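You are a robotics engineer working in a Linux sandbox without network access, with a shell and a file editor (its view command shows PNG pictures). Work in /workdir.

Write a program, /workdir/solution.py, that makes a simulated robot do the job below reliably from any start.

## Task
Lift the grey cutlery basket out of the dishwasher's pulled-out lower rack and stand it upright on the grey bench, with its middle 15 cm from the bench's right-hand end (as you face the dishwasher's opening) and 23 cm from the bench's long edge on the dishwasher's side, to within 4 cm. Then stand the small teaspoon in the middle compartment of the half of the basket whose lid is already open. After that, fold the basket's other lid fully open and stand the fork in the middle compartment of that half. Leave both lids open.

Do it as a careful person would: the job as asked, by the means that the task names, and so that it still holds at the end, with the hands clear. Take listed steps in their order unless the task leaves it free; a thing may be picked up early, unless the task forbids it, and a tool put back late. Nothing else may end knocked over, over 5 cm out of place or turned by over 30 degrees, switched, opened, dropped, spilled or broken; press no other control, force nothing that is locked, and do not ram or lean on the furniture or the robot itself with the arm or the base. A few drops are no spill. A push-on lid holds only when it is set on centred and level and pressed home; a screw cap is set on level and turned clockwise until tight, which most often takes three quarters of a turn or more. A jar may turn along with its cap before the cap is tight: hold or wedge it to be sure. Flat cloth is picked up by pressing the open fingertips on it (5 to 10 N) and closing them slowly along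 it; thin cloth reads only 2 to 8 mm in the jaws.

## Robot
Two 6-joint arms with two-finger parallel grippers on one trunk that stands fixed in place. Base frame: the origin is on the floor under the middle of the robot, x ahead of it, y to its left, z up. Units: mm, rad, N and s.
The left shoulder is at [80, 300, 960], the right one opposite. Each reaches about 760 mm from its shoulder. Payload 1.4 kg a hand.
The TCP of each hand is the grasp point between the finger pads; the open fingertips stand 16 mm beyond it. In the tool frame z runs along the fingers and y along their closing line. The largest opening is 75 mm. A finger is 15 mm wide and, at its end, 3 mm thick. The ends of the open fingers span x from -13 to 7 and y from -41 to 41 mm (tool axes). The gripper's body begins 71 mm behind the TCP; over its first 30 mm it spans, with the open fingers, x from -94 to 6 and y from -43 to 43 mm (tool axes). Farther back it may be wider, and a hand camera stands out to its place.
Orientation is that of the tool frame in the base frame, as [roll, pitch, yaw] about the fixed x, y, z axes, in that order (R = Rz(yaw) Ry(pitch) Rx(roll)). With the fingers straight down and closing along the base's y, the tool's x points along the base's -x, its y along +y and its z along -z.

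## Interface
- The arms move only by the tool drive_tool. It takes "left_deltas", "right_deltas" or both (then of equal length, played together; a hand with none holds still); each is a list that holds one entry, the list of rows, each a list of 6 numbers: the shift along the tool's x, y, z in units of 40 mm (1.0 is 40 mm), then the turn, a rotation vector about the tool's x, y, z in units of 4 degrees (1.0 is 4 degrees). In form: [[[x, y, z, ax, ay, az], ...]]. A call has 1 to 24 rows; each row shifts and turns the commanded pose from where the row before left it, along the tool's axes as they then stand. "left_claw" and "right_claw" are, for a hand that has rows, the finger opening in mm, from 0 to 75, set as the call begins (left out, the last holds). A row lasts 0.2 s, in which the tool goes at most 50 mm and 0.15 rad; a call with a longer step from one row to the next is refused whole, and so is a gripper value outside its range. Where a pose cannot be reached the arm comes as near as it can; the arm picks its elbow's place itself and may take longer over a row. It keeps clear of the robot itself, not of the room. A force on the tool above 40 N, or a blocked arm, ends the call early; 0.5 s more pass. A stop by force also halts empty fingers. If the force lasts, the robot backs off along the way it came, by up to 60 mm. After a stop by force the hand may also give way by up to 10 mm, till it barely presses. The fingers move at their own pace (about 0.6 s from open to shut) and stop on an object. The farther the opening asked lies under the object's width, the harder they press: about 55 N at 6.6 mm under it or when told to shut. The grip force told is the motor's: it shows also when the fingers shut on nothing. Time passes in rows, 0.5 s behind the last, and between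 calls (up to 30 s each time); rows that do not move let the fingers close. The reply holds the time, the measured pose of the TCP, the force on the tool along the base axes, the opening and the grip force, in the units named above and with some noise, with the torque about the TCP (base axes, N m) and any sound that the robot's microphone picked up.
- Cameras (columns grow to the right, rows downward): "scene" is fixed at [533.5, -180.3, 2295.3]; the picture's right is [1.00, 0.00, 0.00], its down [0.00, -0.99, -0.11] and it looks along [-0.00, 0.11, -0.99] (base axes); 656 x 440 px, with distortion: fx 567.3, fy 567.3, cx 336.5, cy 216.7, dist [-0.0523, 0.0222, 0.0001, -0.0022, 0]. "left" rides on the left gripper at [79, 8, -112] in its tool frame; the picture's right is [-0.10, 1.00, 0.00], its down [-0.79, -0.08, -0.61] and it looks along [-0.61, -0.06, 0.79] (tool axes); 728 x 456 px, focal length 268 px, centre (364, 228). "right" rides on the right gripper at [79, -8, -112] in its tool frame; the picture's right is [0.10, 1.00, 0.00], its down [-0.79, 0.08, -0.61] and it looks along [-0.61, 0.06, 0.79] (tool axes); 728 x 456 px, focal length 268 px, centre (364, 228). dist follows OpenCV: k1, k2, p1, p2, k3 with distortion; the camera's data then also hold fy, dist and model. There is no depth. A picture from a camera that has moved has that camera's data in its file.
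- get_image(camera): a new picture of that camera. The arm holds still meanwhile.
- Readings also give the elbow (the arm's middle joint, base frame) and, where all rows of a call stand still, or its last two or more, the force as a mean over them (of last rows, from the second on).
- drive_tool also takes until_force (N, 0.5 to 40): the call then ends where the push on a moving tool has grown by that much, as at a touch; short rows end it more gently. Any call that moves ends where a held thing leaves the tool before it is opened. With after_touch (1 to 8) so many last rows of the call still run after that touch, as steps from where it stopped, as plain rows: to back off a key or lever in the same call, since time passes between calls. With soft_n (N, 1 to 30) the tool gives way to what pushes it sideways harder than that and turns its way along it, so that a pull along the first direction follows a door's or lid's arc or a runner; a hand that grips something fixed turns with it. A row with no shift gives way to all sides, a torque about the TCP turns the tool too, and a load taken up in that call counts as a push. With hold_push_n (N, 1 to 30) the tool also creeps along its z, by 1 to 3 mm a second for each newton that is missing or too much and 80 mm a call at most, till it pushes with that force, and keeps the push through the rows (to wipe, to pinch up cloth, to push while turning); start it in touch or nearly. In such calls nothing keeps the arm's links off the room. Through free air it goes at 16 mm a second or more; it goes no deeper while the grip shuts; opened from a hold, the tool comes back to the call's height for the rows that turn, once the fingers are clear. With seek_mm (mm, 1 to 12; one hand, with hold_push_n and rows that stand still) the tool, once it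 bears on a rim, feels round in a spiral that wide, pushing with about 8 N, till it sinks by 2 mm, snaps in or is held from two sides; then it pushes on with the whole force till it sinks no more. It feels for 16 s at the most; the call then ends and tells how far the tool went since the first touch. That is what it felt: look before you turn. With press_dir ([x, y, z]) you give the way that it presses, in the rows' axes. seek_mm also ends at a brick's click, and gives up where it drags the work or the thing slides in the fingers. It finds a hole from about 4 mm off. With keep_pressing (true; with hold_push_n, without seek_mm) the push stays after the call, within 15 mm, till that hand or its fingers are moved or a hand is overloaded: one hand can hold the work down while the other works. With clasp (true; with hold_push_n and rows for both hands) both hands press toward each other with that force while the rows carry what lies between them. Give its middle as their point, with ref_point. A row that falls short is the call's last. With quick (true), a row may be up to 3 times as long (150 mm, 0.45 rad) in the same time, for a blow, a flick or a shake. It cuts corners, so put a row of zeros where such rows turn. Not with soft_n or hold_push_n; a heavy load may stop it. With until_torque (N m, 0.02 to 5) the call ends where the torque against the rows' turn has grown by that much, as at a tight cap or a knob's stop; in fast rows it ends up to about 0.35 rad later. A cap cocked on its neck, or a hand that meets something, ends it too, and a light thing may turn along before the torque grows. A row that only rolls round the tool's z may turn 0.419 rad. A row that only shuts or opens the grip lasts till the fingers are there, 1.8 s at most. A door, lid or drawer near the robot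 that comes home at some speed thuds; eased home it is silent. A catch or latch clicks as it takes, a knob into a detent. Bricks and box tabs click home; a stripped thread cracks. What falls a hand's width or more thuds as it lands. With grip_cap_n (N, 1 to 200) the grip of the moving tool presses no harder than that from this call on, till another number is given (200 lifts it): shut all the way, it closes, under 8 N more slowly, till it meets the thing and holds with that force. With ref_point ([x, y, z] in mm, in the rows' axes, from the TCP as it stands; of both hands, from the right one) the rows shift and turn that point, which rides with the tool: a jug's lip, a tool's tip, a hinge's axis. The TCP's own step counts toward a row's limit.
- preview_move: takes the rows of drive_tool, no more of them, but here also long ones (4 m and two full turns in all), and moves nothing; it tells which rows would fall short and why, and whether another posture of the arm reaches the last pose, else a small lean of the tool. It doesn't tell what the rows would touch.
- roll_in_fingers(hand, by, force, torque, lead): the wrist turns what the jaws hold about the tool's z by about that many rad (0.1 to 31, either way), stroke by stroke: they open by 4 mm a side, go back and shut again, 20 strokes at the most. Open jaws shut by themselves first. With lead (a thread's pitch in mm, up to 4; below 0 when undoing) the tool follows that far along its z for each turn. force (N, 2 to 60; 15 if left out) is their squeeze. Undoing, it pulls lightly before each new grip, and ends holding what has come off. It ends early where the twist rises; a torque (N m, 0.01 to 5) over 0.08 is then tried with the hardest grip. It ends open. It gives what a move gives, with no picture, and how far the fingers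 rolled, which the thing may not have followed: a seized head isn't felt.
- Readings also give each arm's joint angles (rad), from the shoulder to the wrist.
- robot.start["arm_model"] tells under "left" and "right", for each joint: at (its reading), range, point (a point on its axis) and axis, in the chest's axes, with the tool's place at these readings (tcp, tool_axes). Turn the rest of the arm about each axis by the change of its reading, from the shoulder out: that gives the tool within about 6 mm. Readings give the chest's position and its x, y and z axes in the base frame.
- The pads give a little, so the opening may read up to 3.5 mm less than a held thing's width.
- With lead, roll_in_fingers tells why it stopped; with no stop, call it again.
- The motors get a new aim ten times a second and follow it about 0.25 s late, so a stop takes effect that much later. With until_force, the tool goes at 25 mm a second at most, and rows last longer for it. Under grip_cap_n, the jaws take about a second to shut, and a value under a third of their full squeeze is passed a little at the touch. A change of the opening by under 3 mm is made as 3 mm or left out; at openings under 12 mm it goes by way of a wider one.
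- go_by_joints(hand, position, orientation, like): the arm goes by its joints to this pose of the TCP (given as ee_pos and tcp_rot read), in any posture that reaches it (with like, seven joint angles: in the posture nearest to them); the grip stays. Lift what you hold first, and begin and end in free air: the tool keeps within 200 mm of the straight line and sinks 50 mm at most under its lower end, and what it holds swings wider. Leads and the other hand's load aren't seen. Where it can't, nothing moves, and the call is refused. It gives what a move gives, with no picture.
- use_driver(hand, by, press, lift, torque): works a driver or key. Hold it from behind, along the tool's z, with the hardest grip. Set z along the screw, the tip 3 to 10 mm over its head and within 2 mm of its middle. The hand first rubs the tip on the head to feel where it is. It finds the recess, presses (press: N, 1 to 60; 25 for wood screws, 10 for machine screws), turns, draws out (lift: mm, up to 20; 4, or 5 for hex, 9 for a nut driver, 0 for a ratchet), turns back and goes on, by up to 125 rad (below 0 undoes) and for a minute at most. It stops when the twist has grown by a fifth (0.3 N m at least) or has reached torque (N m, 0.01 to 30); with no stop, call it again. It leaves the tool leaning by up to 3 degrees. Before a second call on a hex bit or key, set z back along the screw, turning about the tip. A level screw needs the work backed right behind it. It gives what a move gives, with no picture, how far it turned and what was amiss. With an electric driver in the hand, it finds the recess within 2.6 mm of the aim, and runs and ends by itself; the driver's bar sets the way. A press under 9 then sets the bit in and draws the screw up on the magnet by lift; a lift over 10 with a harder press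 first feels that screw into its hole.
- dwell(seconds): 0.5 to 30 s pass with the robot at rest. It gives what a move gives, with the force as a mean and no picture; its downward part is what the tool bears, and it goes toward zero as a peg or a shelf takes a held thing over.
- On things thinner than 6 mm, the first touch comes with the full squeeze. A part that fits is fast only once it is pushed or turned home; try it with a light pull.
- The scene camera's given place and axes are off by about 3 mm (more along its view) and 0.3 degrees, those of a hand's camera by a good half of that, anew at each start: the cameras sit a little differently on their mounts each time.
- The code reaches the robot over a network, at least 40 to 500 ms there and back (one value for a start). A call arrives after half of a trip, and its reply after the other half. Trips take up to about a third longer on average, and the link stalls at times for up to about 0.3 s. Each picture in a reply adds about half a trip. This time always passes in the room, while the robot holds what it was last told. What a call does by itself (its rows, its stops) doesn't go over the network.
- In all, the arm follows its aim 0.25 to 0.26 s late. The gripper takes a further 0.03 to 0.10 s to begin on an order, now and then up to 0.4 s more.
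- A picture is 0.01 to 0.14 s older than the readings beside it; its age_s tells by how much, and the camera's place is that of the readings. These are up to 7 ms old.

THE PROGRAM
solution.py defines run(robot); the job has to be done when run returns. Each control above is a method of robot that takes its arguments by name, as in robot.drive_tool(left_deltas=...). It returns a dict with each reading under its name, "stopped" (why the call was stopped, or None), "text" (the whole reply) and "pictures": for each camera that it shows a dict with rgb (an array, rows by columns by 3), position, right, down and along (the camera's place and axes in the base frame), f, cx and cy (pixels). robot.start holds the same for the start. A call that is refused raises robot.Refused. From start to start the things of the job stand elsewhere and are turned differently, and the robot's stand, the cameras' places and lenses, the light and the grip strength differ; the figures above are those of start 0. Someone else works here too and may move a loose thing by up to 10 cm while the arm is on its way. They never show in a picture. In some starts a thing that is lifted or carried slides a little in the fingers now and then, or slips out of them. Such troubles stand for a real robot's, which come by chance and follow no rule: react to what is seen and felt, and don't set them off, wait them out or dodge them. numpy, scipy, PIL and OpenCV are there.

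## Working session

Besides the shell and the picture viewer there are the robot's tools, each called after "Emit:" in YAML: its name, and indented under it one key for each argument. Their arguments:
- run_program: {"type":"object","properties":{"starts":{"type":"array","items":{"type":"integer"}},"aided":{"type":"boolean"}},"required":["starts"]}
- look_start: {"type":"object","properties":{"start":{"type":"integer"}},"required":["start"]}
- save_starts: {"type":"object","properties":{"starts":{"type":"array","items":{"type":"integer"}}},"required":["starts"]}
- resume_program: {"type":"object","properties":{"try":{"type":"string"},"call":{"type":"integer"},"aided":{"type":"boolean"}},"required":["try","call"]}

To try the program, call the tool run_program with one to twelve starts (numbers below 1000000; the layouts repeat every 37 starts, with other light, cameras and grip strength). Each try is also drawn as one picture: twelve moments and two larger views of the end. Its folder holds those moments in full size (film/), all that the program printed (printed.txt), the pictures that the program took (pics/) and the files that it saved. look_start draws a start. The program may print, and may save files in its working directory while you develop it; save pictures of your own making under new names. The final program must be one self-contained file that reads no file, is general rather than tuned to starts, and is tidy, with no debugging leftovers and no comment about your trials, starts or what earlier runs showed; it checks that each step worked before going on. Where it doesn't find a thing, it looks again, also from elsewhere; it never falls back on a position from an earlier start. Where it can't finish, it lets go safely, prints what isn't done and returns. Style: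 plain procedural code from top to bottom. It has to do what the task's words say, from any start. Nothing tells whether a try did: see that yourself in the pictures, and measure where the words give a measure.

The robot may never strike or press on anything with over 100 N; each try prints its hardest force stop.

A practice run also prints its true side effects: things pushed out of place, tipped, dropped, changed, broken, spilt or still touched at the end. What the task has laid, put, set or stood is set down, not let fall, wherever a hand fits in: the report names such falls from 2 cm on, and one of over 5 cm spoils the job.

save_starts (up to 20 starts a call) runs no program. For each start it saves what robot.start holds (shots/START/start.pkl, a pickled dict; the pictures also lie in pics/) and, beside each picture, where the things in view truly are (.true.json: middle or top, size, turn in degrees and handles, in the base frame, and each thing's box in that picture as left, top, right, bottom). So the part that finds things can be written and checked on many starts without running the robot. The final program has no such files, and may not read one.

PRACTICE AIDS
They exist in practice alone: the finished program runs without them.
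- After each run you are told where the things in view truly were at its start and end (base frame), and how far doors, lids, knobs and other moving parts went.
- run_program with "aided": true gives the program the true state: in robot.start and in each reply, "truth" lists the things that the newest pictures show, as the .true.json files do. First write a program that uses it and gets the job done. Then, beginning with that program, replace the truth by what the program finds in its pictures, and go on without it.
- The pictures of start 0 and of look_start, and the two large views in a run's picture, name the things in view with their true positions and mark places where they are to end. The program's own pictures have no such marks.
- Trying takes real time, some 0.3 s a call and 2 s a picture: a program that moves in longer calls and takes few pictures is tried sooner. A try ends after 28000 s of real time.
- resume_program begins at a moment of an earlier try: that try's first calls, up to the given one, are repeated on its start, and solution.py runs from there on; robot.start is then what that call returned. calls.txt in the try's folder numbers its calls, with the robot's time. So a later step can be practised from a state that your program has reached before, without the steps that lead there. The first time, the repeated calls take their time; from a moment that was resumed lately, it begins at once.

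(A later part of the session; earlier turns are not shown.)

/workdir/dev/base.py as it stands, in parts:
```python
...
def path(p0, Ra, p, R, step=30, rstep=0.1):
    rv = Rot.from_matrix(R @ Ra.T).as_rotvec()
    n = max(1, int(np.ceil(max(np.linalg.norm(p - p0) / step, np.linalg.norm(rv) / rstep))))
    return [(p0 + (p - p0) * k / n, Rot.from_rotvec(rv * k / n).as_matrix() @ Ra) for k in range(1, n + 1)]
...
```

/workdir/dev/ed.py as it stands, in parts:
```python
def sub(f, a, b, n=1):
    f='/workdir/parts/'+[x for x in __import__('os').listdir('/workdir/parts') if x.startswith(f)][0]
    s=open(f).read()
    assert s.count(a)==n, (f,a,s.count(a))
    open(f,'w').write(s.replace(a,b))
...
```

```bash
cd /workdir && cat parts/40_motion* parts/45_looking*
```

```text
# ---------------------------------------------------------------- moving

def read_pose(hand):
    return pose_of(NOW[hand + '_ee_pos'], Rotation.from_euler('xyz', NOW[hand + '_tcp_rot']).as_matrix())


def read_joints(hand):
    q = joints_for(hand, read_pose(hand))
    return q if np.isfinite(q).all() else np.delete(NOW[hand + '_joint angles'], 2)


def true_tool(hand, q):
    return tool_at(hand, q + ARM[hand]['offset'])


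def joints_to_reach(hand, poses):
    return joints_for(hand, poses) - ARM[hand]['offset']


def tool_now(hand):
    return true_tool(hand, read_joints(hand))


def tool_aimed(hand):
    return true_tool(hand, ARM[hand]['aim'])


def rest_where_it_is(hand):
    ARM[hand].update(sent=read_pose(hand), aim=read_joints(hand), bias=np.zeros(6), lean=np.zeros(6))


def drive(hand, way, claw=None, **options):
    """Plays sets of joint angles as rows, with allowances for sag and friction."""
    arm = ARM[hand]
    if claw is not None:
        arm['claw'], options[hand + '_claw'] = claw, float(claw)
    rows = []
    for q in way:
        arm['lean'] = np.where(np.abs(q - arm['aim']) > 0.001, np.sign(q - arm['aim']), arm['lean'])
        command = np.clip(q + arm['bias'] + FRICTION * arm['lean'], JOINT_LOW + 0.002, JOINT_HIGH - 0.002)
        for pose in between(arm['sent'], tool_at(hand, command), 45, 0.14):
            move = inv(arm['sent']) @ pose
            rows.append(np.r_[move[:3, 3] / 40, spin_vector(move[:3, :3]) / (4 * DEG)].tolist())
            arm['sent'] = pose
        arm['aim'] = q
    for first in range(0, len(rows), 24):
        NOW.update(WORLD['robot'].drive_tool(**{hand + '_deltas': [rows[first:first + 24]]}, **options))
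        if NOW['stopped'] or 'out of reach' in NOW['text']:
            rest_where_it_is(hand)
            arm['trail'] += list(way[:norm(way - arm['aim'], axis=1).argmin()])
            raise Setback('the %s arm was stopped: %s' % (hand, NOW['stopped'] or 'out of reach'))
    arm['trail'] += list(way)


def apart(first, second, lever):
    """How far two poses differ; a turn counts as much as it moves the lever's end."""
    miss = inv(first) @ second
    return max(norm(miss[:3, 3]), lever * norm(spin_vector(miss[:3, :3])))


def settle(hand, within):
    """Leads the soft arm on till its readings are at the aim."""
    arm = ARM[hand]
    for _ in range(4):
        if apart(tool_aimed(hand), tool_now(hand), 100) < within:
            return
        error = arm['aim'] - read_joints(hand)
        arm['lean'] = np.where(np.abs(error) > 0.0015, np.sign(error), arm['lean'])
        arm['bias'] = np.clip(arm['bias'] + 0.9 * error, -0.1, 0.1)
        drive(hand, [arm['aim']])


def glide(hand, poses, step=25.0, within=2.0, claw=None):
    """Moves the tool in straight lines through the poses."""
    stops = [tool_aimed(hand)] + list(np.reshape(poses, (-1, 4, 4)))
    way = joints_to_reach(hand, np.concatenate([between(a, b, step) for a, b in zip(stops, stops[1:])]))
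    if not np.isfinite(way).all() or (way < JOINT_LOW - 0.03).any() or (way > JOINT_HIGH + 0.03).any():
        raise Setback('the %s arm cannot follow the line' % hand)
    drive(hand, way, claw)
    if within:
        settle(hand, within)


def travel(hand, goal, within=3.0, claw=None):
    """Goes through free air to a tool pose or to a set of joint angles."""
    goal = goal if np.ndim(goal) == 1 else joints_to_reach(hand, goal)
    vias = route(hand, ARM[hand]['aim'], goal) if np.isfinite(goal).all() else None
    if vias is None:
        raise Setback('the %s arm finds no free way' % hand)
    stops = [ARM[hand]['aim']] + vias
    if not ARM[hand]['holds']:
        ARM[hand]['trail'] = stops[:1]
    drive(hand, np.concatenate([joint_way(a, b, 55) for a, b in zip(stops, stops[1:])]), claw)
    if apart(ARM[hand]['sent'], read_pose(hand), 400) > 18:
        rest_where_it_is(hand)
        raise Setback('the %s arm has not come where it was sent' % hand)
    if within:
        settle(hand, within)


def set_claw(hand, claw, **options):
    drive(hand, [ARM[hand]['aim']] * 3, claw, **options)
    return NOW[hand + '_opening']


def park(hand):
    if np.abs(ARM[hand]['aim'] - PARKED).max() > 0.02:
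        travel(hand, PARKED, within=None)
        ARM[hand]['trail'] = []


def lag(hand):
    """How far the tool stays above its aim."""
    return tool_now(hand)[2, 3] - tool_aimed(hand)[2, 3]


def sink_to_touch(hand, most, firmly=5.0):
    """Lowers the hand till it no longer follows its aim; at first it may only be friction that holds it."""
    start = tool_now(hand)[2, 3]
    for _ in range(int(most / 4)):
        before = lag(hand)
        glide(hand, shifted(tool_aimed(hand), [0, 0, -4]), within=None)
        if lag(hand) > (min(max(firmly, before + 2.6), 3 * firmly + 1) if tool_now(hand)[2, 3] < start - 4 else 20):
            return
    raise Setback('the %s hand meets nothing below it' % hand)


def check_grip(hand, name):
    least, most = (8, 18) if name == 'basket' else (3, 16)
    if not least < NOW[hand + '_opening'] < most:
        raise Setback('the %s hand does not hold the %s: it is %.1f mm open' % (hand, name, NOW[hand + '_opening']))


def note_hold(hand, name, grip):
    """Notes what the hand holds, and how: grip is the tool's pose in the thing's frame."""
    ARM[hand].update(holds=name, grip=grip, load=carried(name, grip))


def take_hold(hand, name, grip):
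    set_claw(hand, 0)
    check_grip(hand, name)
    note_hold(hand, name, grip)
    ARM[hand].update(approach=ARM[hand]['trail'], trail=[ARM[hand]['aim']])


def let_go(hand, claw):
    """Stops pressing, then opens the hand."""
    ARM[hand].update(aim=read_joints(hand), lean=np.zeros(6))
    drive(hand, [ARM[hand]['aim']] * 2)
    ARM[hand].update(holds=None, load=NO_LOAD, trail=[])
    set_claw(hand, claw)


def held_pose(hand):
    return tool_now(hand) @ inv(ARM[hand]['grip'])


def retrace(hand, keep):
    """Takes the arm back along its trail, of which so many places are kept."""
    trail = ARM[hand]['trail']
    if keep < len(trail):
        drive(hand, trail[keep - 1:][::-1])
        ARM[hand]['trail'] = trail[:keep]


def come_free(hand):
    """Puts back what the hand still holds, and draws the hand back till it has room."""
    arm, stopped = ARM[hand], NOW.get('stopped')
    if arm['holds'] and set_claw(hand, 0) > 2.5:
        heights = tool_at(hand, np.array(arm['trail']))[:, 2, 3]
        retrace(hand, np.argmax(heights >= min(heights[0] + 35, heights.max())) + 1)
        sink_to_touch(hand, 90)
        let_go(hand, 45)
        arm['trail'] = arm['approach']
    arm.update(holds=None, load=NO_LOAD)
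    if arm['trail']:
        trail = np.array(arm['trail'] + [arm['aim']])
        gaps = clearance(hand, trail, obstacles(hand), max(arm['claw'], 28))
        if gaps[-1] < 10 and arm['claw'] < 28:
            set_claw(hand, 28)
        away = norm(tool_at(hand, trail)[:, :3, 3] - read_pose(hand)[:3, 3], axis=1) >= 30 * bool(stopped)
        roomy = np.flatnonzero(away & (gaps > 12))
        retrace(hand, roomy[-1] + 1 if len(roomy) else gaps.argmax() + 1)
    arm['trail'] = []


def other(hand):
    return 'left' if hand == 'right' else 'right'
# ---------------------------------------------------------------- looking

def calibrate(hand):
    """Fits the offsets of the arm's joints to all that its camera has seen of the room's edges."""
    arm = ARM[hand]
    q, seen, weight = (np.array(column) for column in zip(*arm['sightings']))

    def misfit(offset):
        twist = spin_vector(seen @ tool_at(hand, q + offset)[:, :3, :3].transpose(0, 2, 1))
        stray = tool_at(hand, AT_WORK + offset)[:3, 3] - tool_at(hand, AT_WORK)[:3, 3]
        return np.r_[(weight @ twist[..., None]).ravel(), offset / OFFSET_SPREAD, stray / 6]
    arm['offset'] = least_squares(misfit, arm['offset'], loss='soft_l1', f_scale=1.5).x


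def look(hand):
    """A picture from the hand's camera; it also improves the arm's calibration, unless the arm is loaded."""
    arm = ARM[hand]
    cam = camera_of(WORLD['robot'].get_image(camera=hand), hand)
    read = cam['pose'] @ inv(arm['mount'])
    q = joints_for(hand, read)
    hide_hand(cam, read, NOW[hand + '_opening'])
    cam['pose'] = true_tool(hand, q) @ arm['mount']
    if not len(arm['load']):
        twist, doubt = camera_twist(cam, room_yaws())
        weight = inv(np.linalg.cholesky(doubt + np.eye(3) * (0.25 * DEG) ** 2))
        arm['sightings'].append((q, spin(twist) @ true_tool(hand, q)[:3, :3], weight))
        calibrate(hand)
    cam['pose'] = true_tool(hand, q) @ arm['mount']
    return cam


def room_yaws():
    return [heading(WORLD[name][:, 0]) for name in ('washer', 'bench')]


def look_from(hand, eye, points, near):
    """Takes a picture of the points from about the given place, in a posture not far from the near one."""
    mount, random, count = ARM[hand]['mount'], np.random.default_rng(len(ARM[hand]['sightings'])), 6000
    eyes = eye + random.normal(size=(count, 3)) * random.uniform(10, 90, (count, 1))
    way = unit(points.mean(0) - eyes)
    rot = pointing(heading(way.T), -np.arcsin(way[:, 2]), random.uniform(-np.pi, np.pi, count)) @ turn(1, random.uniform(0.1, 0.4, count))
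    poses = pose_of(eyes - rot @ mount[:3, 3], rot)
    x, y, z = np.moveaxis((points - eyes[:, None]) @ rot @ mount[:3, :3], -1, 0)
    outside = np.maximum(np.maximum(np.abs(x / z) - 1.1, np.abs(y / z + 0.47) - 0.3), 0).max(1)
    q = joints_to_reach(hand, poses)
    cost = norm(eyes - eye, axis=1) / 50 + norm(q - near, axis=1) + 20 * outside + 100 * (joint_room(q) < 4 * DEG)
    likely = np.argsort(cost)[:500]
    room = ease(hand, poses[likely, None], obstacles(hand), ARM[hand]['claw'], ARM[hand]['load'])
    if room.max() < 15:
        raise Setback('the %s arm finds no place to look from' % hand)
    travel(hand, poses[likely[np.argmin(cost[likely] + np.maximum(35 - room, 0) / 6 + 100 * (room < 15))]], within=None)
    return look(hand)


def scene_picture():
    cam = camera_of(WORLD['robot'].get_image(camera='scene'), 'scene')
    cam['pose'] = WORLD.setdefault('scene camera', cam['pose'])
    return cam


def look_from_above():
    """A picture from the scene camera, with both arms out of the way."""
    for hand in SIDE:
        park(hand)
    return scene_picture()


def survey():
    """Finds the dishwasher, the bench and the basket, and squares the scene camera with them."""
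    for _ in range(3):
        cam = look_from_above()
        for squared in (False, True):
            found = find_dishwasher(cam)
            bench = find_bench(cam, found[0]) if found else None
            if bench is None:
                break
            WORLD.update(washer=found[0], basket=found[1], bench=bench)
            if squared:
                return
            cam['pose'][:3, :3] = spin(camera_twist(cam, room_yaws())[0]) @ cam['pose'][:3, :3]
    raise Setback('the dishwasher, the basket or the bench is not in sight')


def spot_basket(cam):
    """Takes the basket's place from the scene camera's picture; tells whether it showed it."""
    bars = [(abs(length - 226), middle, yaw) for foot in (BENCH_TOP, RACK_FLOOR) for middle, yaw, length in teal_bars(cam, foot + BAR_MIDDLE)
            if floor_under(middle) == foot]
    for misfit, middle, yaw in sorted(bars, key=lambda bar: bar[0]):
        across = yaw + np.pi / 2 * np.sign(turn(2, yaw)[:, 1] @ WORLD['basket'][:3, 0])
        basket = fit_basket(cam, upright(middle - [0, 0, BAR_MIDDLE], across), [10, 10, 1, 0.01, 0.01, 0.1])
        if misfit < 25 and basket is not None:
            WORLD['basket'] = upright(basket[:3, 3], heading(basket[:, 0]))
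            return True
    return False


def floor_under(place):
    """The height at which a basket would stand at the place; None over the dishwasher's door."""
    x, y, _ = apply(inv(WORLD['washer']), place)
    return BENCH_TOP if abs(x) > 300 or y > 138 else RACK_FLOOR if y < -40 else None


def find_basket():
    """Finds the basket from above, in the rack or on the bench."""
    if not any(spot_basket(look_from_above()) for _ in range(3)):
        raise Setback('the basket is not to be seen standing anywhere')


def note_basket(cam):
    """Takes the basket's pose and its lids' angles from a hand's picture; tells whether it showed them where they should be."""
    found = fit_basket(cam, WORLD['basket'], [14, 14, 10, 0.004, 0.004, 0.02])
    print('basket seen', None if found is None else (found - WORLD['basket'])[:3, 3], np.array(getattr(fit_basket, 'info', [0])) * 100)  #D
    if found is None or norm((found - WORLD['basket'])[:2, 3]) > 30:
        return False
    WORLD['basket'] = found
    for half in (1, -1):
        angle, fit = lid_angle(cam, found, half)
        if fit > 0.33:
            WORLD['lids'][half] = angle
    return True


def handle_in_view(hand, poses):
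    """Whether the hand's camera has most of the basket's handle broadside before it from each of the tool poses."""
    bar = np.array([(0, y, BAR_MIDDLE - BAR_BOW * (y / POST) ** 2) for y in range(-100, 101, 20)])
    basket = inv(poses @ ARM[hand]['mount']) @ WORLD['basket']
    points = apply_each(basket, bar)
    x, y, z = np.moveaxis(points, -1, 0)
    broadside = np.abs(np.sum(unit(points[:, 5]) * basket[:, :3, 1], 1)) < 0.7
    return broadside & (((np.abs(x) < 1.25 * z) & (-0.78 * z < y) & (y < -0.05 * z)).sum(1) >= 8)


def confirm_basket(cam):
    """Like note_basket; where the basket is not in its place, sees from above where it is, and gives the step up."""
    if not note_basket(cam):
        spot_basket(scene_picture())
        raise Setback('the %s hand does not see the basket where it was' % cam['name'])


def measure_basket(hand, pose, half=None):
    """Measures the basket and its lids with the camera of a hand that is bound for the pose, from the side of one half."""
    half = half or np.sign(apply(inv(WORLD['basket']), links(hand, AT_WORK)[1])[0])
    corners = [(x, y, z) for x, z in ((0, 215), (half * 75, 128)) for y in (-115, 115)]
    eye = np.array([(200, 0, 300), (240, 50, 260), (180, -50, 370)])[WORLD['setbacks'] % 3] * [half, 1, 1]
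    confirm_basket(look_from(hand, apply(WORLD['basket'], eye), apply(WORLD['basket'], corners), joints_to_reach(hand, pose)))


def find_piece(name):
    """Looks for the piece on the bench, first from above, then from nearby with a hand's camera; tells whether it is there."""
    finds = find_cutlery(look_from_above(), np.array([330, 0]), 520, 0.1)
    places = [pose[:3, 3] for merit, kind, pose in sorted(finds, key=lambda find: -find[0] - 0.2 * (find[1] == name)) if merit > 0.12]
    places = places[:3] + list(apply(WORLD['bench'], [(x, y, 0) for y in (450, 620, 80) for x in (130, 350)]))
    for place in places:
        hand = 'left' if place[1] > -60 else 'right'
        park(other(hand))
        square = place + np.array([(-90, 0, 0), (90, 0, 0), (0, -90, 0), (0, 90, 0)])
        try:
            cam = look_from(hand, place + [0, 0, 300], square, AT_WORK)
        except Setback:
            continue
        seen = {kind: pose for merit, kind, pose in find_cutlery(cam, place, 200, 6)[::-1] if merit > 0.26}
        WORLD['lying'].update({kind: pose for kind, pose in seen.items() if kind not in WORLD['standing']})
        print('find', name, place, {kind: pose[:2, 3] for kind, pose in seen.items()})  #D
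        if name in seen:
            return True
    return False
```

```bash
cd /workdir && cat parts/50_basket* parts/55_lids*
```

```text
# ---------------------------------------------------------------- the basket

def basket_goal():
    return apply(WORLD['bench'], [150, 230, 0])


def bar_grips():
    """Tool poses in the basket's frame that pinch the bar from above and below, coming over the shut lid."""
    skew, roll = combinations(np.arange(-60, 61, 5) * DEG, [np.pi / 2, -np.pi / 2])
    grips = backed(pose_of([0, 0, BAR_MIDDLE], pointing(np.pi + skew, 0, roll)), 7)
    balls = hand_balls(45)[16:]
    gaps = box_distance(obstacles(None, skip=('bar',)), apply_each(WORLD['basket'] @ grips, balls[:, :3])) - balls[:, 3]
    if gaps.min(1).max() < 3:
        raise Setback('the handle of the basket cannot be reached')
    return grips[gaps.min(1) >= 3]


def leaning(stands, lean):
    return stands @ pose_of([0, 0, 0], turn(1, -lean))


def hold_marks(stands, grips, leans=LEANS):
    """Marks for holding the basket where it stands, by stand, hand, grip and how far it leans away from the hand."""
    poses = leaning(stands[:, None, None], leans) @ grips[:, None]
    ways = np.stack([shifted(backed(poses, 45), np.outer(leans, [0, 0, -120])), poses, shifted(poses, [0, 0, 170])], 3).reshape(-1, 3, 4, 4)
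    marks = np.stack([ease(hand, ways, around_basket(hand), 45).reshape(len(stands), len(grips), -1) for hand in SIDE], 1)
    return np.minimum(marks, 30) - 6 * np.abs(grips[:, None, 1, 2]) - 60 * leans


def stands_at_goal():
    """For each way the basket may face, its roomiest pose at the goal, and that room."""
    yaws = heading(WORLD['washer'][:, 0]) + np.arange(0, 360, 10) * DEG
    yaw, dx, dy = combinations(yaws, np.arange(-30, 31, 4), np.arange(-30, 31, 4))
    stands = upright(basket_goal() + np.c_[dx, dy, 0 * dx], yaw)
    room = np.minimum(room_to_stand('basket', stands), 1.2 * (36 - np.hypot(dx, dy))).reshape(len(yaws), -1)
    return stands.reshape(len(yaws), -1, 4, 4)[range(len(yaws)), room.argmax(1)], room.max(1)


def prospects(stand):
    """A mark for how well the rest of the job can be done with the basket standing so."""
    real = dict(WORLD)
    WORLD.update(basket=stand, standing={})
    marks = [plan_lid(1)[0]]
    marks += [max(pick_marks(hand, name, pose[None], middle_grips()).max() for hand in SIDE) for name, pose in WORLD['lying'].items()]
    WORLD['lids'] = {1: LID_OPEN, -1: LID_OPEN}
    marks += [2.5 * max(plan_standing(hand, name, end_grips(name)[0], 2000)[0] for hand in SIDE) for name in CUTLERY]
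    WORLD.update(real)
    return min(marks)


def level_way(hand, start, stand, grip):
    """Tool poses that carry the basket level from the start to above the stand on the roomiest of many bows, or None."""
    ways = bows(start, shifted(stand @ grip, [0, 0, start[2, 3] - BENCH_TOP - BAR_MIDDLE]), 400, [105, 105, 45, 0.6])
    marks = ease(hand, ways[:, ::-3], around_basket(hand), 14, carried('basket', shifted(grip, [0, 0, SAG])))
    return ways[np.argmax(np.minimum(marks, 35) - np.linspace(0, 8, len(ways)))] if marks.max() > 4 else None


def plan_carry():
    """The hand, grip and stand for the next carry: to the goal, or to a place from which the basket can be brought there."""
    grips = bar_grips()
    stands, room = stands_at_goal()
    here, there = hold_marks(WORLD['basket'][None], grips, LEANS[:1]), hold_marks(stands, grips)
    direct = np.minimum(here, there).max((1, 2, 3))
    worth = np.minimum(room, np.where(direct > 0, direct + 10, there.max((1, 2, 3)) / 3))
    judged = []
    while worth.argmax() not in judged and worth.max() > 0:
        judged.append(worth.argmax())
        worth[judged[-1]] = min(worth.max(), max(prospects(stands[judged[-1]]), 0.1))
    best = worth.argmax()
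    WORLD['stand'] = stands[best]
    print('stand', stands[best][:3, 3], heading(stands[best][:, 0]) / DEG, 'worth', worth[best], room[best], direct[best], len(judged))  #D
    stands, marks = stands[[best]], np.minimum(here, there[[best]])
    if direct[best] <= 0:
        x, y, yaw = combinations(np.arange(100, 520, 40), np.arange(130, 620, 40), np.arange(0, 360, 20) * DEG)
        stands = WORLD['bench'] @ upright(np.c_[x, y, 0 * x], yaw)
        stands = stands[room_to_stand('basket', stands) > 20]
        midway = hold_marks(stands, grips)
        onward = np.minimum(midway[..., :1], there[best] + 10).max((1, 2, 3), keepdims=True)
        marks = np.minimum(np.minimum(here, midway), onward)
    for place in zip(*np.unravel_index(np.argsort(-marks, axis=None)[:12], marks.shape)):
        hand, grip, stand = list(SIDE)[place[1]], grips[place[2]], leaning(stands[place[0]], LEANS[place[3]])
        lifted = shifted(WORLD['basket'] @ grip, [0, 0, LIFT])
        if worth[best] > 0 and marks[place] > 0 and level_way(hand, lifted, stand, grip) is not None:
            print('carry', hand, grip[:3, 2] * 57, grip[2, 1], LEANS[place[3]] / DEG, stand[:3, 3], heading(stand[:, 0]) / DEG, marks[place])  #D
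            return hand, grip, stand
    raise Setback('there is no way to bring the basket to its place')


def take_basket(hand, grip):
    """Grips the basket by its handle and lifts it."""
    measure_basket(hand, WORLD['basket'] @ grip, 1)
    if WORLD['lids'][1] > LID_OPEN / 2:
        raise Setback('a lid stands in the way of the handle')
    viewpoint = WORLD['basket'] @ grip @ pose_of([55, 0, -80])
    if ease(hand, viewpoint[None, None], obstacles(hand), 75)[0] > 15:
        travel(hand, viewpoint, claw=75)
        confirm_basket(look(hand))
    travel(hand, backed(WORLD['basket'] @ grip, 45), claw=45)
    glide(hand, backed(WORLD['basket'] @ grip, 25), within=1.5)
    glide(hand, WORLD['basket'] @ grip, step=10, within=1.5)
    take_hold(hand, 'basket', grip)
    glide(hand, shifted(tool_aimed(hand), [0, 0, LIFT]), step=12, within=None)
    show(hand, 'lifted')  #D
    check_grip(hand, 'basket')


def sight_held_basket(hand):
    """Sees from above where the basket hangs, and notes that as the hand's grip on it."""
    check_grip(hand, 'basket')
    held = held_pose(hand)
    seen = fit_basket(scene_picture(), held, [15, 15, 2, 0.01, 0.01, 0.1])
    if seen is not None:
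        miss = (seen - held)[:3] @ [0, 0, BAR_MIDDLE, 1] * [1, 1, 0]
        print('held miss', miss, (heading(seen[:, 0]) - heading(held[:, 0])) / DEG)  #D
        twist = turn(2, heading(seen[:, 0]) - heading(held[:, 0]))
        note_hold(hand, 'basket', inv(pose_of(held[:3, 3] + miss, twist @ held[:3, :3])) @ tool_now(hand))


def set_basket_down(hand, stand):
    """Carries the basket to the stand, lowers it there and draws the hand back."""
    way = level_way(hand, tool_aimed(hand), stand, ARM[hand]['grip'])
    if way is None:
        raise Setback('there is no room to carry the basket')
    glide(hand, way, step=20, within=None)
    for height in (205, 190, 130, 75, 30):
        sag = lag(hand)
        glide(hand, shifted(stand @ ARM[hand]['grip'], [0, 0, height - sag]), step=15, within=None)
        show(hand, 'foot miss %s' % (held_pose(hand) - stand)[:3, 3])  #D
        if lag(hand) > max(sag, 0) + 12:
            raise Setback('the basket meets something on its way down')
        if height in (205, 130):
            sight_held_basket(hand)
    sink_to_touch(hand, 100, 1.5)
    show(hand, 'touch')  #D
    if held_pose(hand)[2, 3] > BENCH_TOP + 35:
        raise Setback('the basket rests on something other than the bench')
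    WORLD['basket'] = upright(stand[:3, 3], heading(stand[:, 0]))
    glide(hand, shifted(tool_aimed(hand), (WORLD['basket'] - stand)[:3] @ [81, 0, BAR_MIDDLE, 1]), step=4, within=None)
    show(hand, 'righted')  #D
    let_go(hand, 36)
    show(hand, 'let go')  #D
    glide(hand, backed(tool_aimed(hand), 45), step=12, within=None)


def wall_grips():
    """Tool poses in the basket's frame that pinch the rim of an outer wall from above."""
    spots = [(x, y, np.pi / 2) for x in (-78.5, 78.5) for y in range(-90, 91, 15)]
    spots += [(x, y, 0) for x in range(-60, 61, 15) for y in (-110.5, 110.5)]
    spot, slope, roll = combinations(range(len(spots)), np.arange(50, 131, 10) * DEG, [0, np.pi])
    x, y, yaw = np.array(spots)[spot].T
    return pose_of(np.c_[x, y, 109 + 0 * x], pointing(yaw, slope, roll)) @ pose_of(-FINGERTIP)


def plan_slide():
    """The hand, the grip and the basket's poses for sliding it over the bench to its stand, or part of the way."""
    basket, grips = WORLD['basket'], wall_grips()
    ways = bows(basket, WORLD['stand'], 150, [45, 45, 0, 0.3])
    room = room_to_stand('basket', ways.reshape(-1, 4, 4)).reshape(len(ways), -1)
    way = ways[np.argmax(np.minimum(room, 20).mean(1) + np.minimum(room.min(1), 20) - np.linspace(0, 6, len(ways)))]
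    for count in range(len(way), 0, -1):
        tools, marks = np.concatenate([[basket], way[:count]]) @ grips[:, None], []
        for hand in SIDE:
            taking = ease(hand, np.stack([backed(tools[:, 0], back) for back in (0, 25, 50)], 1), obstacles(hand), 40)
            sliding = ease(hand, np.concatenate([tools, backed(tools[:, -1:], 50)], 1), around_basket(hand), 40)
            marks.append(np.minimum(np.minimum(2 * taking, sliding), 30))
        side, grip = np.unravel_index(np.argmax(marks - 8 * np.abs(grips[:, 2, 0])), np.shape(marks))
        print('slide', count, len(way), marks[side][grip], list(SIDE)[side], apply(grips[grip], FINGERTIP), grips[grip][:3, 2], 'room', room.min(1).max())  #D
        if marks[side][grip] > 8:
            return list(SIDE)[side], grips[grip], way[:count]
    raise Setback('there is no way to slide the basket to its place')


def slide_basket():
    """Pinches the basket's rim and slides it toward its stand."""
    hand, grip, way = plan_slide()
    from_above = WORLD['basket']
    measure_basket(hand, backed(from_above @ grip, 50))
    travel(hand, backed(WORLD['basket'] @ grip, 50), claw=40)
    note_basket(look(hand))
    glide(hand, backed(WORLD['basket'] @ grip, 30), within=1.5)
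    glide(hand, WORLD['basket'] @ grip, step=8)
    try:
        if not 0.8 < set_claw(hand, 0) < 12:
            raise Setback('the %s hand does not hold the rim of the basket' % hand)
        show(hand, 'rim')  #D
        way = shifted(way, (WORLD['basket'] - from_above)[:3, 3])
        glide(hand, way @ grip, step=8, within=3)
        show(hand, 'slid')  #D
        WORLD['basket'] = way[-1]
    finally:
        let_go(hand, 40)
        glide(hand, backed(tool_aimed(hand), 50), step=12, within=None)


def place_basket():
    """Sees to it that the basket stands at its goal."""
    for _ in range(5):
        find_basket()
        print('basket off by', (WORLD['basket'][:3, 3] - basket_goal()))  #D
        if WORLD['basket'][2, 3] > BENCH_TOP + 40:
            hand, grip, stand = plan_carry()
            take_basket(hand, grip)
            set_basket_down(hand, stand)
        elif apart(WORLD['basket'], WORLD['stand'], 110) > 15 + 5 * WORLD['setbacks'] or norm((WORLD['basket'][:3, 3] - basket_goal())[:2]) > 35:
            slide_basket()
        else:
            return
    raise Setback('the basket does not stand at its place')
# ---------------------------------------------------------------- the lids

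def plan_lid(half, count=3000):
    """The mark, hand and tool poses of the best way for shut fingers to come under the lid's tab and sweep it open."""
    random, basket, start = np.random.default_rng(0), WORLD['basket'], WORLD['lids'][half]
    skew, pitch, roll = random.uniform([-1.2, 0, -np.pi], [1.2, 0.6, np.pi], (count, 3)).T
    rot = basket[:3, :3] @ pointing(np.pi * (half > 0) + skew, pitch, roll)
    tips = [apply(hinge(basket, half, start), [[TAB_END + 22, 0, -26], [TAB_END - 5, 0, -24], [TAB_END - 5, 0, 8]])]
    tips += [apply(hinge(basket, half, angle), [[LID_WIDTH + 1, 0, 0]]) for angle in np.linspace(min(start + 0.3, LID_OPEN), LID_OPEN, 6)]
    tips += [apply(hinge(basket, half, LID_OPEN), [[TAB_END, 0, -45]])]
    ways = pose_of(np.vstack(tips) - (rot @ FINGERTIP)[:, None], rot[:, None])
    options = []
    for hand in SIDE:
        marks = ease(hand, ways[:, [0, 1, 5, -2, -1]], around_basket(hand), 0)
        able = np.flatnonzero(marks > 0)
        if len(able):
            close = obstacles(hand, lids={1: LID_OPEN, -1: LID_OPEN})
            marks[able] = np.minimum(marks[able], 4 * ease(hand, ways[able][:, [1, 3, 5, -2]], close, 0, tips=False))
        choice = np.argmax(np.minimum(marks, 30) - 30 * pitch - 8 * np.maximum(np.cos(roll), 0) - 15 * np.abs(skew) - 100 * (marks < 5))
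        options.append((marks[choice] - 15 * abs(skew[choice]), hand, ways[choice]))
    return max(options, key=lambda option: option[0])


def open_lid(half):
    """Sees to it that the lid of the half stands fully open."""
    for _ in range(3):
        place_basket()
        mark, hand, way = plan_lid(half)
        measure_basket(hand, way[-1], half)
        print('lids', np.array(list(WORLD['lids'].values())) / DEG)  #D
        if WORLD['lids'][half] > LID_OPEN - 7 * DEG:
            return
        mark, sweeper, way = plan_lid(half)
        print('lid plan', mark, sweeper, (inv(WORLD['basket']) @ way[0])[:3, 2] * 57)  #D
        if mark < -10:
            raise Setback('the lid is out of reach')
        if sweeper == hand:
            set_claw(hand, 0)
            travel(hand, way[0], within=1.5)
            glide(hand, way[1], step=8, within=1.5)
            glide(hand, way[2:-1], step=6, within=None)
            show(hand, 'swept')  #D
            WORLD['lids'][half] = LID_OPEN
            glide(hand, way[-1], step=12, within=None)
    raise Setback('the lid is not fully open')
```

```bash
cd /workdir && cat parts/60_cutlery* parts/90_run*; cat dev/t35.py; cat dev/t16.py; cat dev/mk.sh; cat dev/ed.py
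```

```text
# ---------------------------------------------------------------- the cutlery

def piece_grips(places, slopes):
    """Tool poses in a lying piece's frame, with the fingertips and nothing else on the bench at places along it.

    The fingers point toward the head and down by the slopes.
    """
    place, slope, roll = combinations(places, np.array(slopes) * DEG, [np.pi, 0])
    grips = pose_of(np.c_[place, 0 * place, 7 * np.abs(np.cos(slope))], pointing(0 * slope, slope, roll)) @ pose_of(-FINGERTIP)
    balls = hand_balls(0)[16:]
    return grips[(apply_each(grips, balls[:, :3])[..., 2] - balls[:, 3]).min(1) > 3]


def end_grips(name):
    """Grips near the handle's end, from which the piece can be lowered into the basket."""
    return piece_grips(CUTLERY[name][0, 0] + END_GRIPS[name], [48, 56, 64, 74])


def middle_grips():
    return piece_grips([-28], [48, 56, 64, 74, 82, 90, 98, 106, 116, 124, 132])


def head_of(name):
    return CUTLERY[name][-1] * [1, 0, 1]


def pick_marks(hand, name, places, grips):
    """Marks for taking or laying the piece at each place with each grip."""
    poses = (places[:, None] @ grips).reshape(-1, 4, 4)
    return ease(hand, raised(poses, (0, 45, 90)), obstacles(hand, skip=('bench', name)), 50).reshape(len(places), -1)


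def poised(name, poses):
    """Tool poses from which the piece goes into the basket: over its half's rim, well away from lid and handle."""
    return shifted(poses, WORLD['basket'][:3, :3] @ [25 * HALF[name], 0, 150])


def plan_standing(hand, name, grip, count=6000):
    """The mark and the tool's pose in the basket's frame at which the piece, so gripped, stands best in its compartment.

    It counts against a pose if the hand's camera does not see the piece or the basket's handle on the way.
    """
    random = np.random.default_rng(0)
    lean = random.normal(size=(count, 3)) * [0.15, 0.15, 0]
    rot = spin(lean) @ turn(2, random.uniform(-np.pi, np.pi, count)) @ turn(1, np.pi / 2)
    foot = np.c_[HALF[name] * random.uniform(20, 60, count), random.uniform(-10, 10, count), random.uniform(7, 17, count)]
    poses = WORLD['basket'] @ pose_of(foot - rot @ head_of(name), rot) @ grip
    boxes, load = obstacles(hand, skip=('bench',)), carried(name, grip)
    marks, blind = ease(hand, poses[:, None], boxes, 24, load), 5 * ~handle_in_view(hand, poised(name, poses)) + 3 * (grip[2, 0] < 0)
    best = np.argsort(blind - marks)[:count // 40]
    ways = np.concatenate([raised(poses[best], range(25, 126, 25)), poised(name, poses[best, None])], 1)
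    marks = np.minimum(marks[best], ease(hand, ways, boxes, 24, load)) - blind[best]
    choice = np.argmax(marks - 0.2 * foot[best, 2])
    return marks[choice], inv(WORLD['basket']) @ poses[best[choice]]


def standing_options(name):
    """(mark, hand, grip) for the ways to stand the piece in the basket that are about as good as the best, which is first."""
    options = [(plan_standing(hand, name, grip, 2500)[0], hand, grip) for hand in SIDE for grip in end_grips(name)]
    options.sort(key=lambda option: -option[0])
    return [option for option in options if option[0] > min(options[0][0] - 1.5, 9)]


def sight_held_piece(hand):
    """Looks how the piece sits in the hand, and notes that if it shows clearly; gives the picture.

    A tilt toward the camera hardly shows, so it is believed only where it fits much better.
    """
    name, grip = ARM[hand]['holds'], ARM[hand]['grip']
    check_grip(hand, name)
    cam = look(hand)
    tool = cam['pose'] @ inv(ARM[hand]['mount'])
    pose, strength = track_piece(cam, name, tool @ inv(grip), apply(grip, FINGERTIP), [7, 1.5, 0.5, 0.01, 0.004, 0.025])
    tilted, fit = track_piece(cam, name, tool @ inv(grip), apply(grip, FINGERTIP), [10, 1.5, 3, 0.03, 0.1, 0.03])
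    for p, s in ((pose, strength), (tilted, fit)):  #D
        change = inv(tool @ inv(grip)) @ p  #D
        print('in hand', round(float(s), 2), change[:3, 3], spin_vector(change[:3, :3]) / DEG, 'tip', apply(change, head_of(name)) - head_of(name))  #D
    if max(strength, fit - 0.15) > 0.4:
        note_hold(hand, name, inv(pose if strength > fit - 0.15 else tilted) @ tool)
    return cam


def pick_up(hand, name, grip):
    """Takes the piece from the bench."""
    park(other(hand))
    lying = WORLD['lying'][name]
    over = shifted(lying @ grip, [0, 0, 70])
    set_claw(hand, 75)
    cam = look_from(hand, (over @ ARM[hand]['mount'])[:3, 3], apply(lying, CUTLERY[name][[0, -1]] * [1.1, 0, 1]), joints_to_reach(hand, over))
    finds = [pose for merit, kind, pose in find_cutlery(cam, lying[:3, 3], 130, 7) if kind == name and merit > 0.22]
    if not finds:
        del WORLD['lying'][name]
        raise Setback('the %s is not where it was' % name)
    WORLD['lying'][name] = lying = finds[0]
    print(name, 'seen', lying[:3, 3], heading(lying[:, 0]) / DEG)  #D
    if pick_marks(hand, name, lying[None], grip[None]).max() < 0:
        raise Setback('the %s cannot be taken that way' % name)
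    travel(hand, shifted(lying @ grip, [0, 0, 45]), claw=50)
    glide(hand, shifted(lying @ grip, [0, 0, 24]), step=12, within=1.5)
    lying, strength = track_piece(look(hand), name, WORLD['lying'].pop(name), np.zeros(3), [4, 3, 1.5, 1e-3, 1e-3, 0.03])
    print(name, 'tracked', lying[:3, 3], heading(lying[:, 0]) / DEG, strength)  #D
    if strength < 0.17:
        raise Setback('the %s is not where it was' % name)
    glide(hand, shifted(lying @ grip, [0, 0, 14]), step=12, within=1.5)
    sink_to_touch(hand, 44)
    show(hand, 'touch')  #D
    take_hold(hand, name, grip)
    print('sits', (inv(lying) @ tool_now(hand))[:3, 3], grip[:3, 3], NOW[hand + '_opening'])  #D
    glide(hand, shifted(tool_aimed(hand), [0, 0, 80]), step=12)
    sight_held_piece(hand)


def lay_down(hand, place):
    name, pose = ARM[hand]['holds'], place @ ARM[hand]['grip']
    travel(hand, shifted(pose, [0, 0, 60]))
    glide(hand, shifted(pose, [0, 0, 22]), step=12)
    check_grip(hand, name)
    sink_to_touch(hand, 56)
    let_go(hand, 40)
    WORLD['lying'][name] = place
    glide(hand, shifted(tool_aimed(hand), [0, 0, 70]), step=15, within=None)


def plan_relay(name, options):
    """The mark, hand, grip and place for laying the piece anew so that one of the options can take it."""
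    x, y, yaw = combinations(np.arange(60, 520, 40), np.arange(60, 700, 40), np.arange(0, 360, 20) * DEG)
    places = WORLD['bench'] @ upright(np.c_[x, y, 0 * x], yaw)
    lying, grips, places = WORLD['lying'][name], middle_grips(), places[room_to_stand(name, places) > 42]
    ready = np.max([pick_marks(hand, name, places, grip[None])[:, 0] for _, hand, grip in options], 0)
    places, ready = places[ready >= min(ready.max(), 25)], ready[ready >= min(ready.max(), 25)]
    plans = []
    for hand in SIDE:
        taking = pick_marks(hand, name, lying[None], grips)
        laying = np.minimum(pick_marks(hand, name, places, grips), ready[:, None])
        marks = np.minimum(taking, laying)
        worth = np.minimum(marks, 30) + 0.3 * np.minimum(laying, 50) - 10 * np.abs(grips[:, 0, 2]) + whim(len(grips))
        place, grip = np.unravel_index(np.argmax(worth - 0.02 * norm(places[:, None, :3, 3] - lying[:3, 3], axis=2)), worth.shape)
        plans.append((marks[place, grip], hand, grips[grip], places[place]))
    return max(plans, key=lambda plan: plan[0])


def put_in_basket(hand):
    """Lowers the held piece, head first, to the floor of its compartment and leaves it there."""
    name = ARM[hand]['holds']
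    within_basket = plan_standing(hand, name, ARM[hand]['grip'])[1]
    measure_basket(hand, poised(name, WORLD['basket'] @ within_basket))
    travel(hand, poised(name, WORLD['basket'] @ within_basket))
    cam = sight_held_piece(hand)
    if handle_in_view(hand, tool_now(hand)[None])[0]:
        confirm_basket(cam)
    mark, within_basket = plan_standing(hand, name, ARM[hand]['grip'], 12000)
    print('standing', mark, within_basket[:3, 3])  #D
    if mark < -3:
        raise Setback('the %s does not fit in as it is held' % name)
    travel(hand, poised(name, WORLD['basket'] @ within_basket), within=None)
    glide(hand, shifted(WORLD['basket'] @ within_basket, [0, 0, 135]), step=12)
    if handle_in_view(hand, tool_now(hand)[None])[0]:
        note_basket(look(hand))
    for height in (125, 90, 50, 15):
        glide(hand, shifted(WORLD['basket'] @ within_basket, [0, 0, height]), step=10, within=1.5 if height > 50 else None)
        show(hand, 'foot %s' % apply(inv(WORLD['basket']) @ held_pose(hand), head_of(name)))  #D
        check_grip(hand, name)
        if lag(hand) > 12:
            raise Setback('the %s meets something on its way in' % name)
    sink_to_touch(hand, 56)
    foot = apply(inv(WORLD['basket']) @ held_pose(hand), head_of(name))
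    show(hand, 'touch %s' % foot)  #D
    look(hand)  #D
    if (np.abs(foot - [41 * HALF[name], 0, 3]) > [38, 28, 25]).any():
        raise Setback('the %s is not on the floor of its compartment' % name)
    let_go(hand, 24)
    WORLD['standing'][name] = HALF[name]
    glide(hand, shifted(WORLD['basket'] @ within_basket, [0, 0, 125]), step=10, within=None)
    look(hand)  #D


def stand_piece(name):
    """Sees to it that the piece stands in the middle compartment of its half."""
    for _ in range(4):
        if name in WORLD['standing']:
            return
        if name not in WORLD['lying'] and not find_piece(name):
            raise Setback('the %s is not to be seen on the bench' % name)
        place_basket()
        options = standing_options(name)
        marks = np.minimum([pick_marks(hand, name, WORLD['lying'][name][None], grip[None]).max() for _, hand, grip in options], 30)
        print(name, 'options', ' '.join('%.0f%s%.0f/%.0f%s' % (m, h[0], np.arcsin(-g[2, 2]) / DEG, apply(g, FINGERTIP)[0], 'u' if g[2, 0] < 0 else '') for m, h, g in options), np.array(marks))  #D
        if max(marks) > 12:
            worth = marks + 2 * np.array([option[0] for option in options]) + whim(len(options))
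            _, hand, grip = options[np.argmax(worth + 100 * (marks > 12))]
            pick_up(hand, name, grip)
            put_in_basket(hand)
        else:
            mark, hand, grip, place = plan_relay(name, options)
            print('relay', name, mark, hand, place[:3, 3], heading(place[:, 0]) / DEG, grip[:3, 2])  #D
            if mark < 0:
                del WORLD['lying'][name]
                raise Setback('the %s is out of reach' % name)
            pick_up(hand, name, grip)
            lay_down(hand, place)
    raise Setback('the %s is not in the basket' % name)
# ---------------------------------------------------------------- the job

def get_bearings():
    """Surveys the room, calibrates both arms, and notes where the cutlery lies."""
    survey()
    for hand in SIDE:
        look(hand)
    for name in CUTLERY:
        if name not in WORLD['lying']:
            find_piece(name)


def check_the_end():
    """Makes sure that the lids are still open and the basket in its place."""
    for half in (1, -1):
        open_lid(half)
    place_basket()


def recover():
    for hand in SIDE:
        for _ in range(3):
            try:
                come_free(hand)
                break
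            except Exception as trouble:
                print('While coming free:', trouble)


def attempt(step, *args):
    """Runs a step, and after a setback again; tells whether it was done."""
    for setbacks in range(10):
        WORLD['setbacks'] = setbacks
        try:
            step(*args)
            return True
        except Exception as trouble:
            print('Setback:', trouble)
            _note(trouble)  #D
            recover()
    return False


def run(robot):
    NOW.update(robot.start)
    WORLD.update(robot=robot, lying={}, standing={}, lids={1: 0, -1: LID_OPEN})
    for hand in SIDE:
        mount = inv(read_pose(hand)) @ camera_of(robot.start, hand)['pose']
        ARM[hand] = {'offset': np.zeros(6), 'sightings': [], 'mount': mount, 'claw': 75, 'holds': None, 'load': NO_LOAD, 'trail': []}
        rest_where_it_is(hand)
    steps = [('find the dishwasher, the basket and the bench', get_bearings),
             ('stand the basket on the bench', place_basket),
             ('see that the first lid is open', open_lid, -1),
             ('stand the teaspoon in the basket', stand_piece, 'teaspoon'),
             ('open the second lid', open_lid, 1),
             ('stand the fork in the basket', stand_piece, 'fork'),
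             ('check the result', check_the_end)]
    while steps and attempt(*steps[0][1:]):
        steps.pop(0)
    for hand in SIDE:
        attempt(park, hand)
    print('Not done: ' + '; '.join(step[0] for step in steps) if steps else 'Done.')
from t16 import *
for s in map(int,sys.argv[1:]):
    t=setup(s);true_cutlery(t);t0=time.time();print('== start',s)
    try: hand,grip,stand=plan_carry()
    except Setback as e: print(e);continue
    WORLD['basket']=upright(stand[:3,3],heading(stand[:,0]))
    if apart(WORLD["basket"],WORLD["stand"],100)>15:
        hand,grip,stand=plan_carry();WORLD['basket']=upright(stand[:3,3],heading(stand[:,0]))
    print(' time %.1f'%(time.time()-t0),'lid %.1f %s'%plan_lid(1)[:2])
    for n in CUTLERY:
        if n=='fork': WORLD['lids'][1]=LID_OPEN;WORLD['standing']={'teaspoon':-1};WORLD['lying'].pop('teaspoon',None)
        if n not in WORLD['lying']: print('  no',n);continue
        o=standing_options(n);marks=[pick_marks(h,n,WORLD['lying'][n][None],g[None]).max() for _,h,g in o];t0=time.time()
        print('  ',n,' '.join('%.0f%s%.0f/%.0f%s' % (m, h[0], np.arcsin(-g[2, 2]) / DEG, apply(g, FINGERTIP)[0], 'u' if g[2, 0] < 0 else '') for m, h, g in o),'direct %.0f'%max(marks),end=' ')
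        m,h,g,p=plan_relay(n,o);print('relay %.0f'%m,h,p[:2,3],round(heading(p[:,0])/DEG),'%.1fs'%(time.time()-t0))
from load import *
def setup(s):
    st,t=shot(s);NOW.update(st);WORLD.clear();WORLD.update(lying={},standing={},setbacks=0,lids={1:0,-1:LID_OPEN})
    for h in SIDE:
        ARM[h]=dict(offset=np.zeros(6),claw=75,load=NO_LOAD,holds=None,trail=[],sightings=[],mount=inv(read_pose(h))@camera_of(st,h)['pose'])
        T=tool_at(h,PARKED);NOW[h+'_ee_pos']=T[:3,3];NOW[h+'_tcp_rot']=Rotation.from_matrix(T[:3,:3]).as_euler('xyz');rest_where_it_is(h)
    c=camera_of(st,'scene');WORLD['washer'],WORLD['basket']=find_dishwasher(c);WORLD['bench']=find_bench(c,WORLD['washer'])
    return t
def true_cutlery(t):
    for n in CUTLERY:
        if n in t:
            c=np.array(t[n]['centre']);h=np.array(t[n]['handles'][0]);WORLD['lying'][n]=upright([c[0],c[1],710],heading(c-h))
#!/bin/bash
# mk.sh [extra files]: development build
cd /workdir; python3 - "$@" <<'P'
import glob,sys
open('solution.py','w').write('\n\n\n'.join(open(f).read().strip('\n') for f in sorted(glob.glob('parts/[0-9]*.py'))+sys.argv[1:]+['dev/log_tail.py'])+'\n')
P
python3 -m py_compile solution.py
def sub(f, a, b, n=1):
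    f='/workdir/parts/'+[x for x in __import__('os').listdir('/workdir/parts') if x.startswith(f)][0]
    s=open(f).read()
    assert s.count(a)==n, (f,a,s.count(a))
    open(f,'w').write(s.replace(a,b))
def func(f, name, new):
    """Replaces a whole top-level function."""
    import re
    f='/workdir/parts/'+[x for x in __import__('os').listdir('/workdir/parts') if x.startswith(f)][0]
    s=open(f).read()
    m=re.search(r'^def %s\(.*?(?=\n\n\n|\Z)'%name,s,re.S|re.M);assert m,name
    t=s[:m.start()]+new.strip('\n')+s[m.end():] if new.strip() else s[:m.start()]+s[m.end():].lstrip('\n')
    open(f,'w').write(t.rstrip('\n')+'\n')
```

```bash
cd /workdir && export OMP_NUM_THREADS=1 OPENBLAS_NUM_THREADS=1 && python3 - <<'E'
import sys;sys.path.insert(0,'dev')
from ed import *
sub('60',"END_GRIPS[name], [48, 56, 64, 74])","END_GRIPS[name], [56, 48, 64, 74])")
E
dev/mk.sh; cat dev/load.py | head -40; (python3 dev/t35.py 0 5 1 2 > /tmp/a.txt 2>&1 &  python3 dev/t35.py 12 27 16 3 > /tmp/b.txt 2>&1; wait); cat /tmp/a.txt /tmp/b.txt
```

```text
"""Loads the parts into one namespace, for offline tests."""
import glob,pickle,json,sys,time
for f in sorted(glob.glob('/workdir/parts/[0-9]*.py')): exec(compile(open(f).read(),f,'exec'))
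np.set_printoptions(precision=1,suppress=True,linewidth=170)
def shot(s):
    st=pickle.load(open(f'/workdir/shots/{s}/start.pkl','rb'));t={}
    for c in ('left','right','scene'): t.update({x['name']:x for x in json.load(open(f'/workdir/shots/{s}/pics/000_{c}.true.json'))['things']})
    return st,t
def grid(ims,cols):
    H=max(i.shape[0] for i in ims);W=max(i.shape[1] for i in ims)
    M=np.zeros((H*((len(ims)+cols-1)//cols),W*cols,3),np.uint8)
    for k,i in enumerate(ims): M[k//cols*H:k//cols*H+i.shape[0],k%cols*W:k%cols*W+i.shape[1]]=i
    return M
def bgr(rgb,sc=1,gamma=1):
    im=np.uint8(255*(np.clip(np.nan_to_num(rgb),0,255)/255)**gamma)[:,:,::-1]
    return np.ascontiguousarray(cv2.resize(im,None,fx=sc,fy=sc,interpolation=cv2.INTER_CUBIC if sc>1 else cv2.INTER_AREA))
def draw(img,c,P,col=(0,0,255),sc=1):
    P=np.asarray(P,float);Q=np.concatenate([np.linspace(a,b,12) for a,b in zip(P,P[1:])]) if len(P)>1 else P
    ok=apply(inv(c['pose']),Q)[:,2]>5
    uv=(project(c,Q[ok])+.5)*sc-.5
    if len(uv)>1: cv2.polylines(img,[np.int32(np.clip(uv,-1e4,1e4)*16)],False,col,1,cv2.LINE_AA,4)
    elif len(uv): cv2.circle(img,tuple(np.int32(uv[0]*16).tolist()),32,col,-1,cv2.LINE_AA,4)
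def ticks(im,x0,y0,res,step=20):
    im=np.ascontiguousarray(im)
    for x in range(int(np.ceil(x0/step)*step),int(x0+im.shape[1]*res),step):
        cv2.putText(im,str(x),(int((x-x0)/res),10),0,.35,(0,255,255))
        for y in range(int(np.ceil(y0/step)*step),int(y0+im.shape[0]*res),step):
            cv2.drawMarker(im,(int((x-x0)/res),int((y-y0)/res)),(0,0,255),cv2.MARKER_CROSS,5);cv2.putText(im,str(y),(0,int((y-y0)/res)),0,.35,(0,255,255))
    return im
def wrapd(a): return (a+180)%360-180
def log(run):
    a,_,b=str(run).partition(':')
    return pickle.load(open(glob.glob(f'/workdir/runs/{int(a):03d}_*{"start"+b if b else ""}/log.pkl')[0],'rb'))
def shots_of(run):
    st,L=log(run);out=[]
    for e in L:
        if e['call']=='get_image':
            n=e['args']['camera'];c=camera_of(e['reply'],n);c.update(name=n,e=e)
            if n!='scene': NOW.update(e['now']);c['q']=read_joints(n);c['read']=read_pose(n)
            out.append(c)
== start 0
stand [332.6 -33.  710. ] -104.9 worth 17.715408325195312 21.579559326171875 22.5233912271078 8
carry right [-56.8  -5.    0. ] 1.0 6.0 [332.6 -33.  710. ] -104.9 22.5233912271078
 time 3.0 lid 47.6 right
   teaspoon 10l56/-48 10l64/-48 direct 36 relay 75 left [444.  263.2] -100 0.2s
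   fork 13r56/-72 13r56/-56 13r64/-56 13r64/-72 10r74/-56 direct -191 relay 14 left [404.2 183.1] 0 0.1s
== start 5
stand [318.7 -76.6 710. ] -95.0 worth 23.18170166015625 23.18170166015625 22.80006359038905 8
carry right [-56.8   5.    0. ] 1.0 6.0 [318.7 -76.6 710. ] -95.0 22.80006359038905
 time 3.8 lid 29.5 right
   teaspoon 10l56/-48 10l64/-48 direct -205 relay 26 left [519.3 263.1] -80 0.1s
   fork 13r56/-56 12r74/-56 12r56/-72 12r64/-72 12r64/-56 direct -205 relay 23 left [359.1 143.3] 0 0.1s
== start 1
stand [323.9 -36.4 710. ] -104.60000000000002 worth 21.248260498046875 21.248260498046875 22.5286402505453 5
carry right [-56.8  -5.    0. ] 1.0 6.0 [323.9 -36.4 710. ] -104.60000000000002 22.5286402505453
 time 2.4 lid 45.9 right
   teaspoon 10l56/-48 10l64/-48 direct -205 relay 37 left [554.7 296.4] -80 0.2s
   fork 13r56/-72 13r56/-56 13r64/-56 13r64/-72 12r74/-56 direct -205 relay 12 left [435. 216.] 0 0.1s
== start 2
stand [336.8 -33.7 710. ] -105.19999999999997 worth 21.467075668470198 21.467075668470198 22.836669921875 7
carry right [-57.   0.   0.] 1.0 6.0 [336.8 -33.7 710. ] -105.19999999999997 22.836669921875
 time 3.6 lid 48.5 right
   teaspoon 10l56/-48 10l64/-48 direct -115 relay 35 left [489.9 257.8] -80 0.1s
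   fork 13r56/-72 13r56/-56 13r64/-56 13r64/-72 12r74/-56 direct -51 relay 17 left [409.6 178.1] 0 0.1s
== start 12
stand [378.7 -86.8 710. ] -104.9 worth 21.05517578125 21.05517578125 23.04486083984375 5
carry right [-57.   0.   0.] 1.0 3.0 [378.7 -86.8 710. ] -104.9 23.04486083984375
 time 2.1 lid 28.2 right
   teaspoon 10l56/-48 10l64/-48 direct -44 relay 37 left [450.3 165.3] -120 0.1s
   fork 13r56/-72 13r56/-56 13r64/-56 13r64/-72 10r74/-56 direct -205 relay -91 left [410.3 125.3] -20 0.1s
== start 27
stand [385.3 -35.8 710. ] -105.0 worth 22.38685131072998 23.95505085149847 23.55120849609375 8
carry right [-57.   0.   0.] 1.0 6.0 [385.3 -35.8 710. ] -105.0 23.55120849609375
 time 4.2 lid 44.9 right
   teaspoon 10l56/-48 10l64/-48 direct -50 relay 38 left [576.7 260.6] -80 0.1s
   fork 13r56/-72 13r56/-56 13r64/-56 13r64/-72 12r74/-56 direct -3 relay 17 left [416.9 180.3] 0 0.1s
== start 16
stand [385. -84. 710.] -105.29999999999997 worth 21.467075668470198 21.467075668470198 22.96142578125 5
carry right [-57.   0.   0.] 1.0 3.0 [385. -84. 710.] -105.29999999999997 22.96142578125
 time 2.6 lid 27.4 right
   teaspoon 10l56/-48 10l64/-48 direct 23 relay 75 left [459.  287.6] -60 0.2s
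   fork 13r56/-72 13r56/-56 13r64/-56 13r64/-72 12r74/-56 direct -205 relay 4 right [378.  88.] -20 0.1s
== start 3
stand [330.  -45.9 710. ] -104.80000000000001 worth 22.386844158172607 22.59234619140625 23.5718994140625 5
carry right [-57.   0.   0.] 1.0 6.0 [330.  -45.9 710. ] -104.80000000000001 23.5718994140625
 time 2.5 lid 45.5 right
   teaspoon 10l56/-48 10l64/-48 direct 54 relay 53 left [361.3 330.2] -120 0.4s
   fork 13r56/-72 13r56/-56 13r64/-56 13r64/-72 12r74/-56 direct -205 relay 10 left [401.6 170.3] 0 0.1s
```

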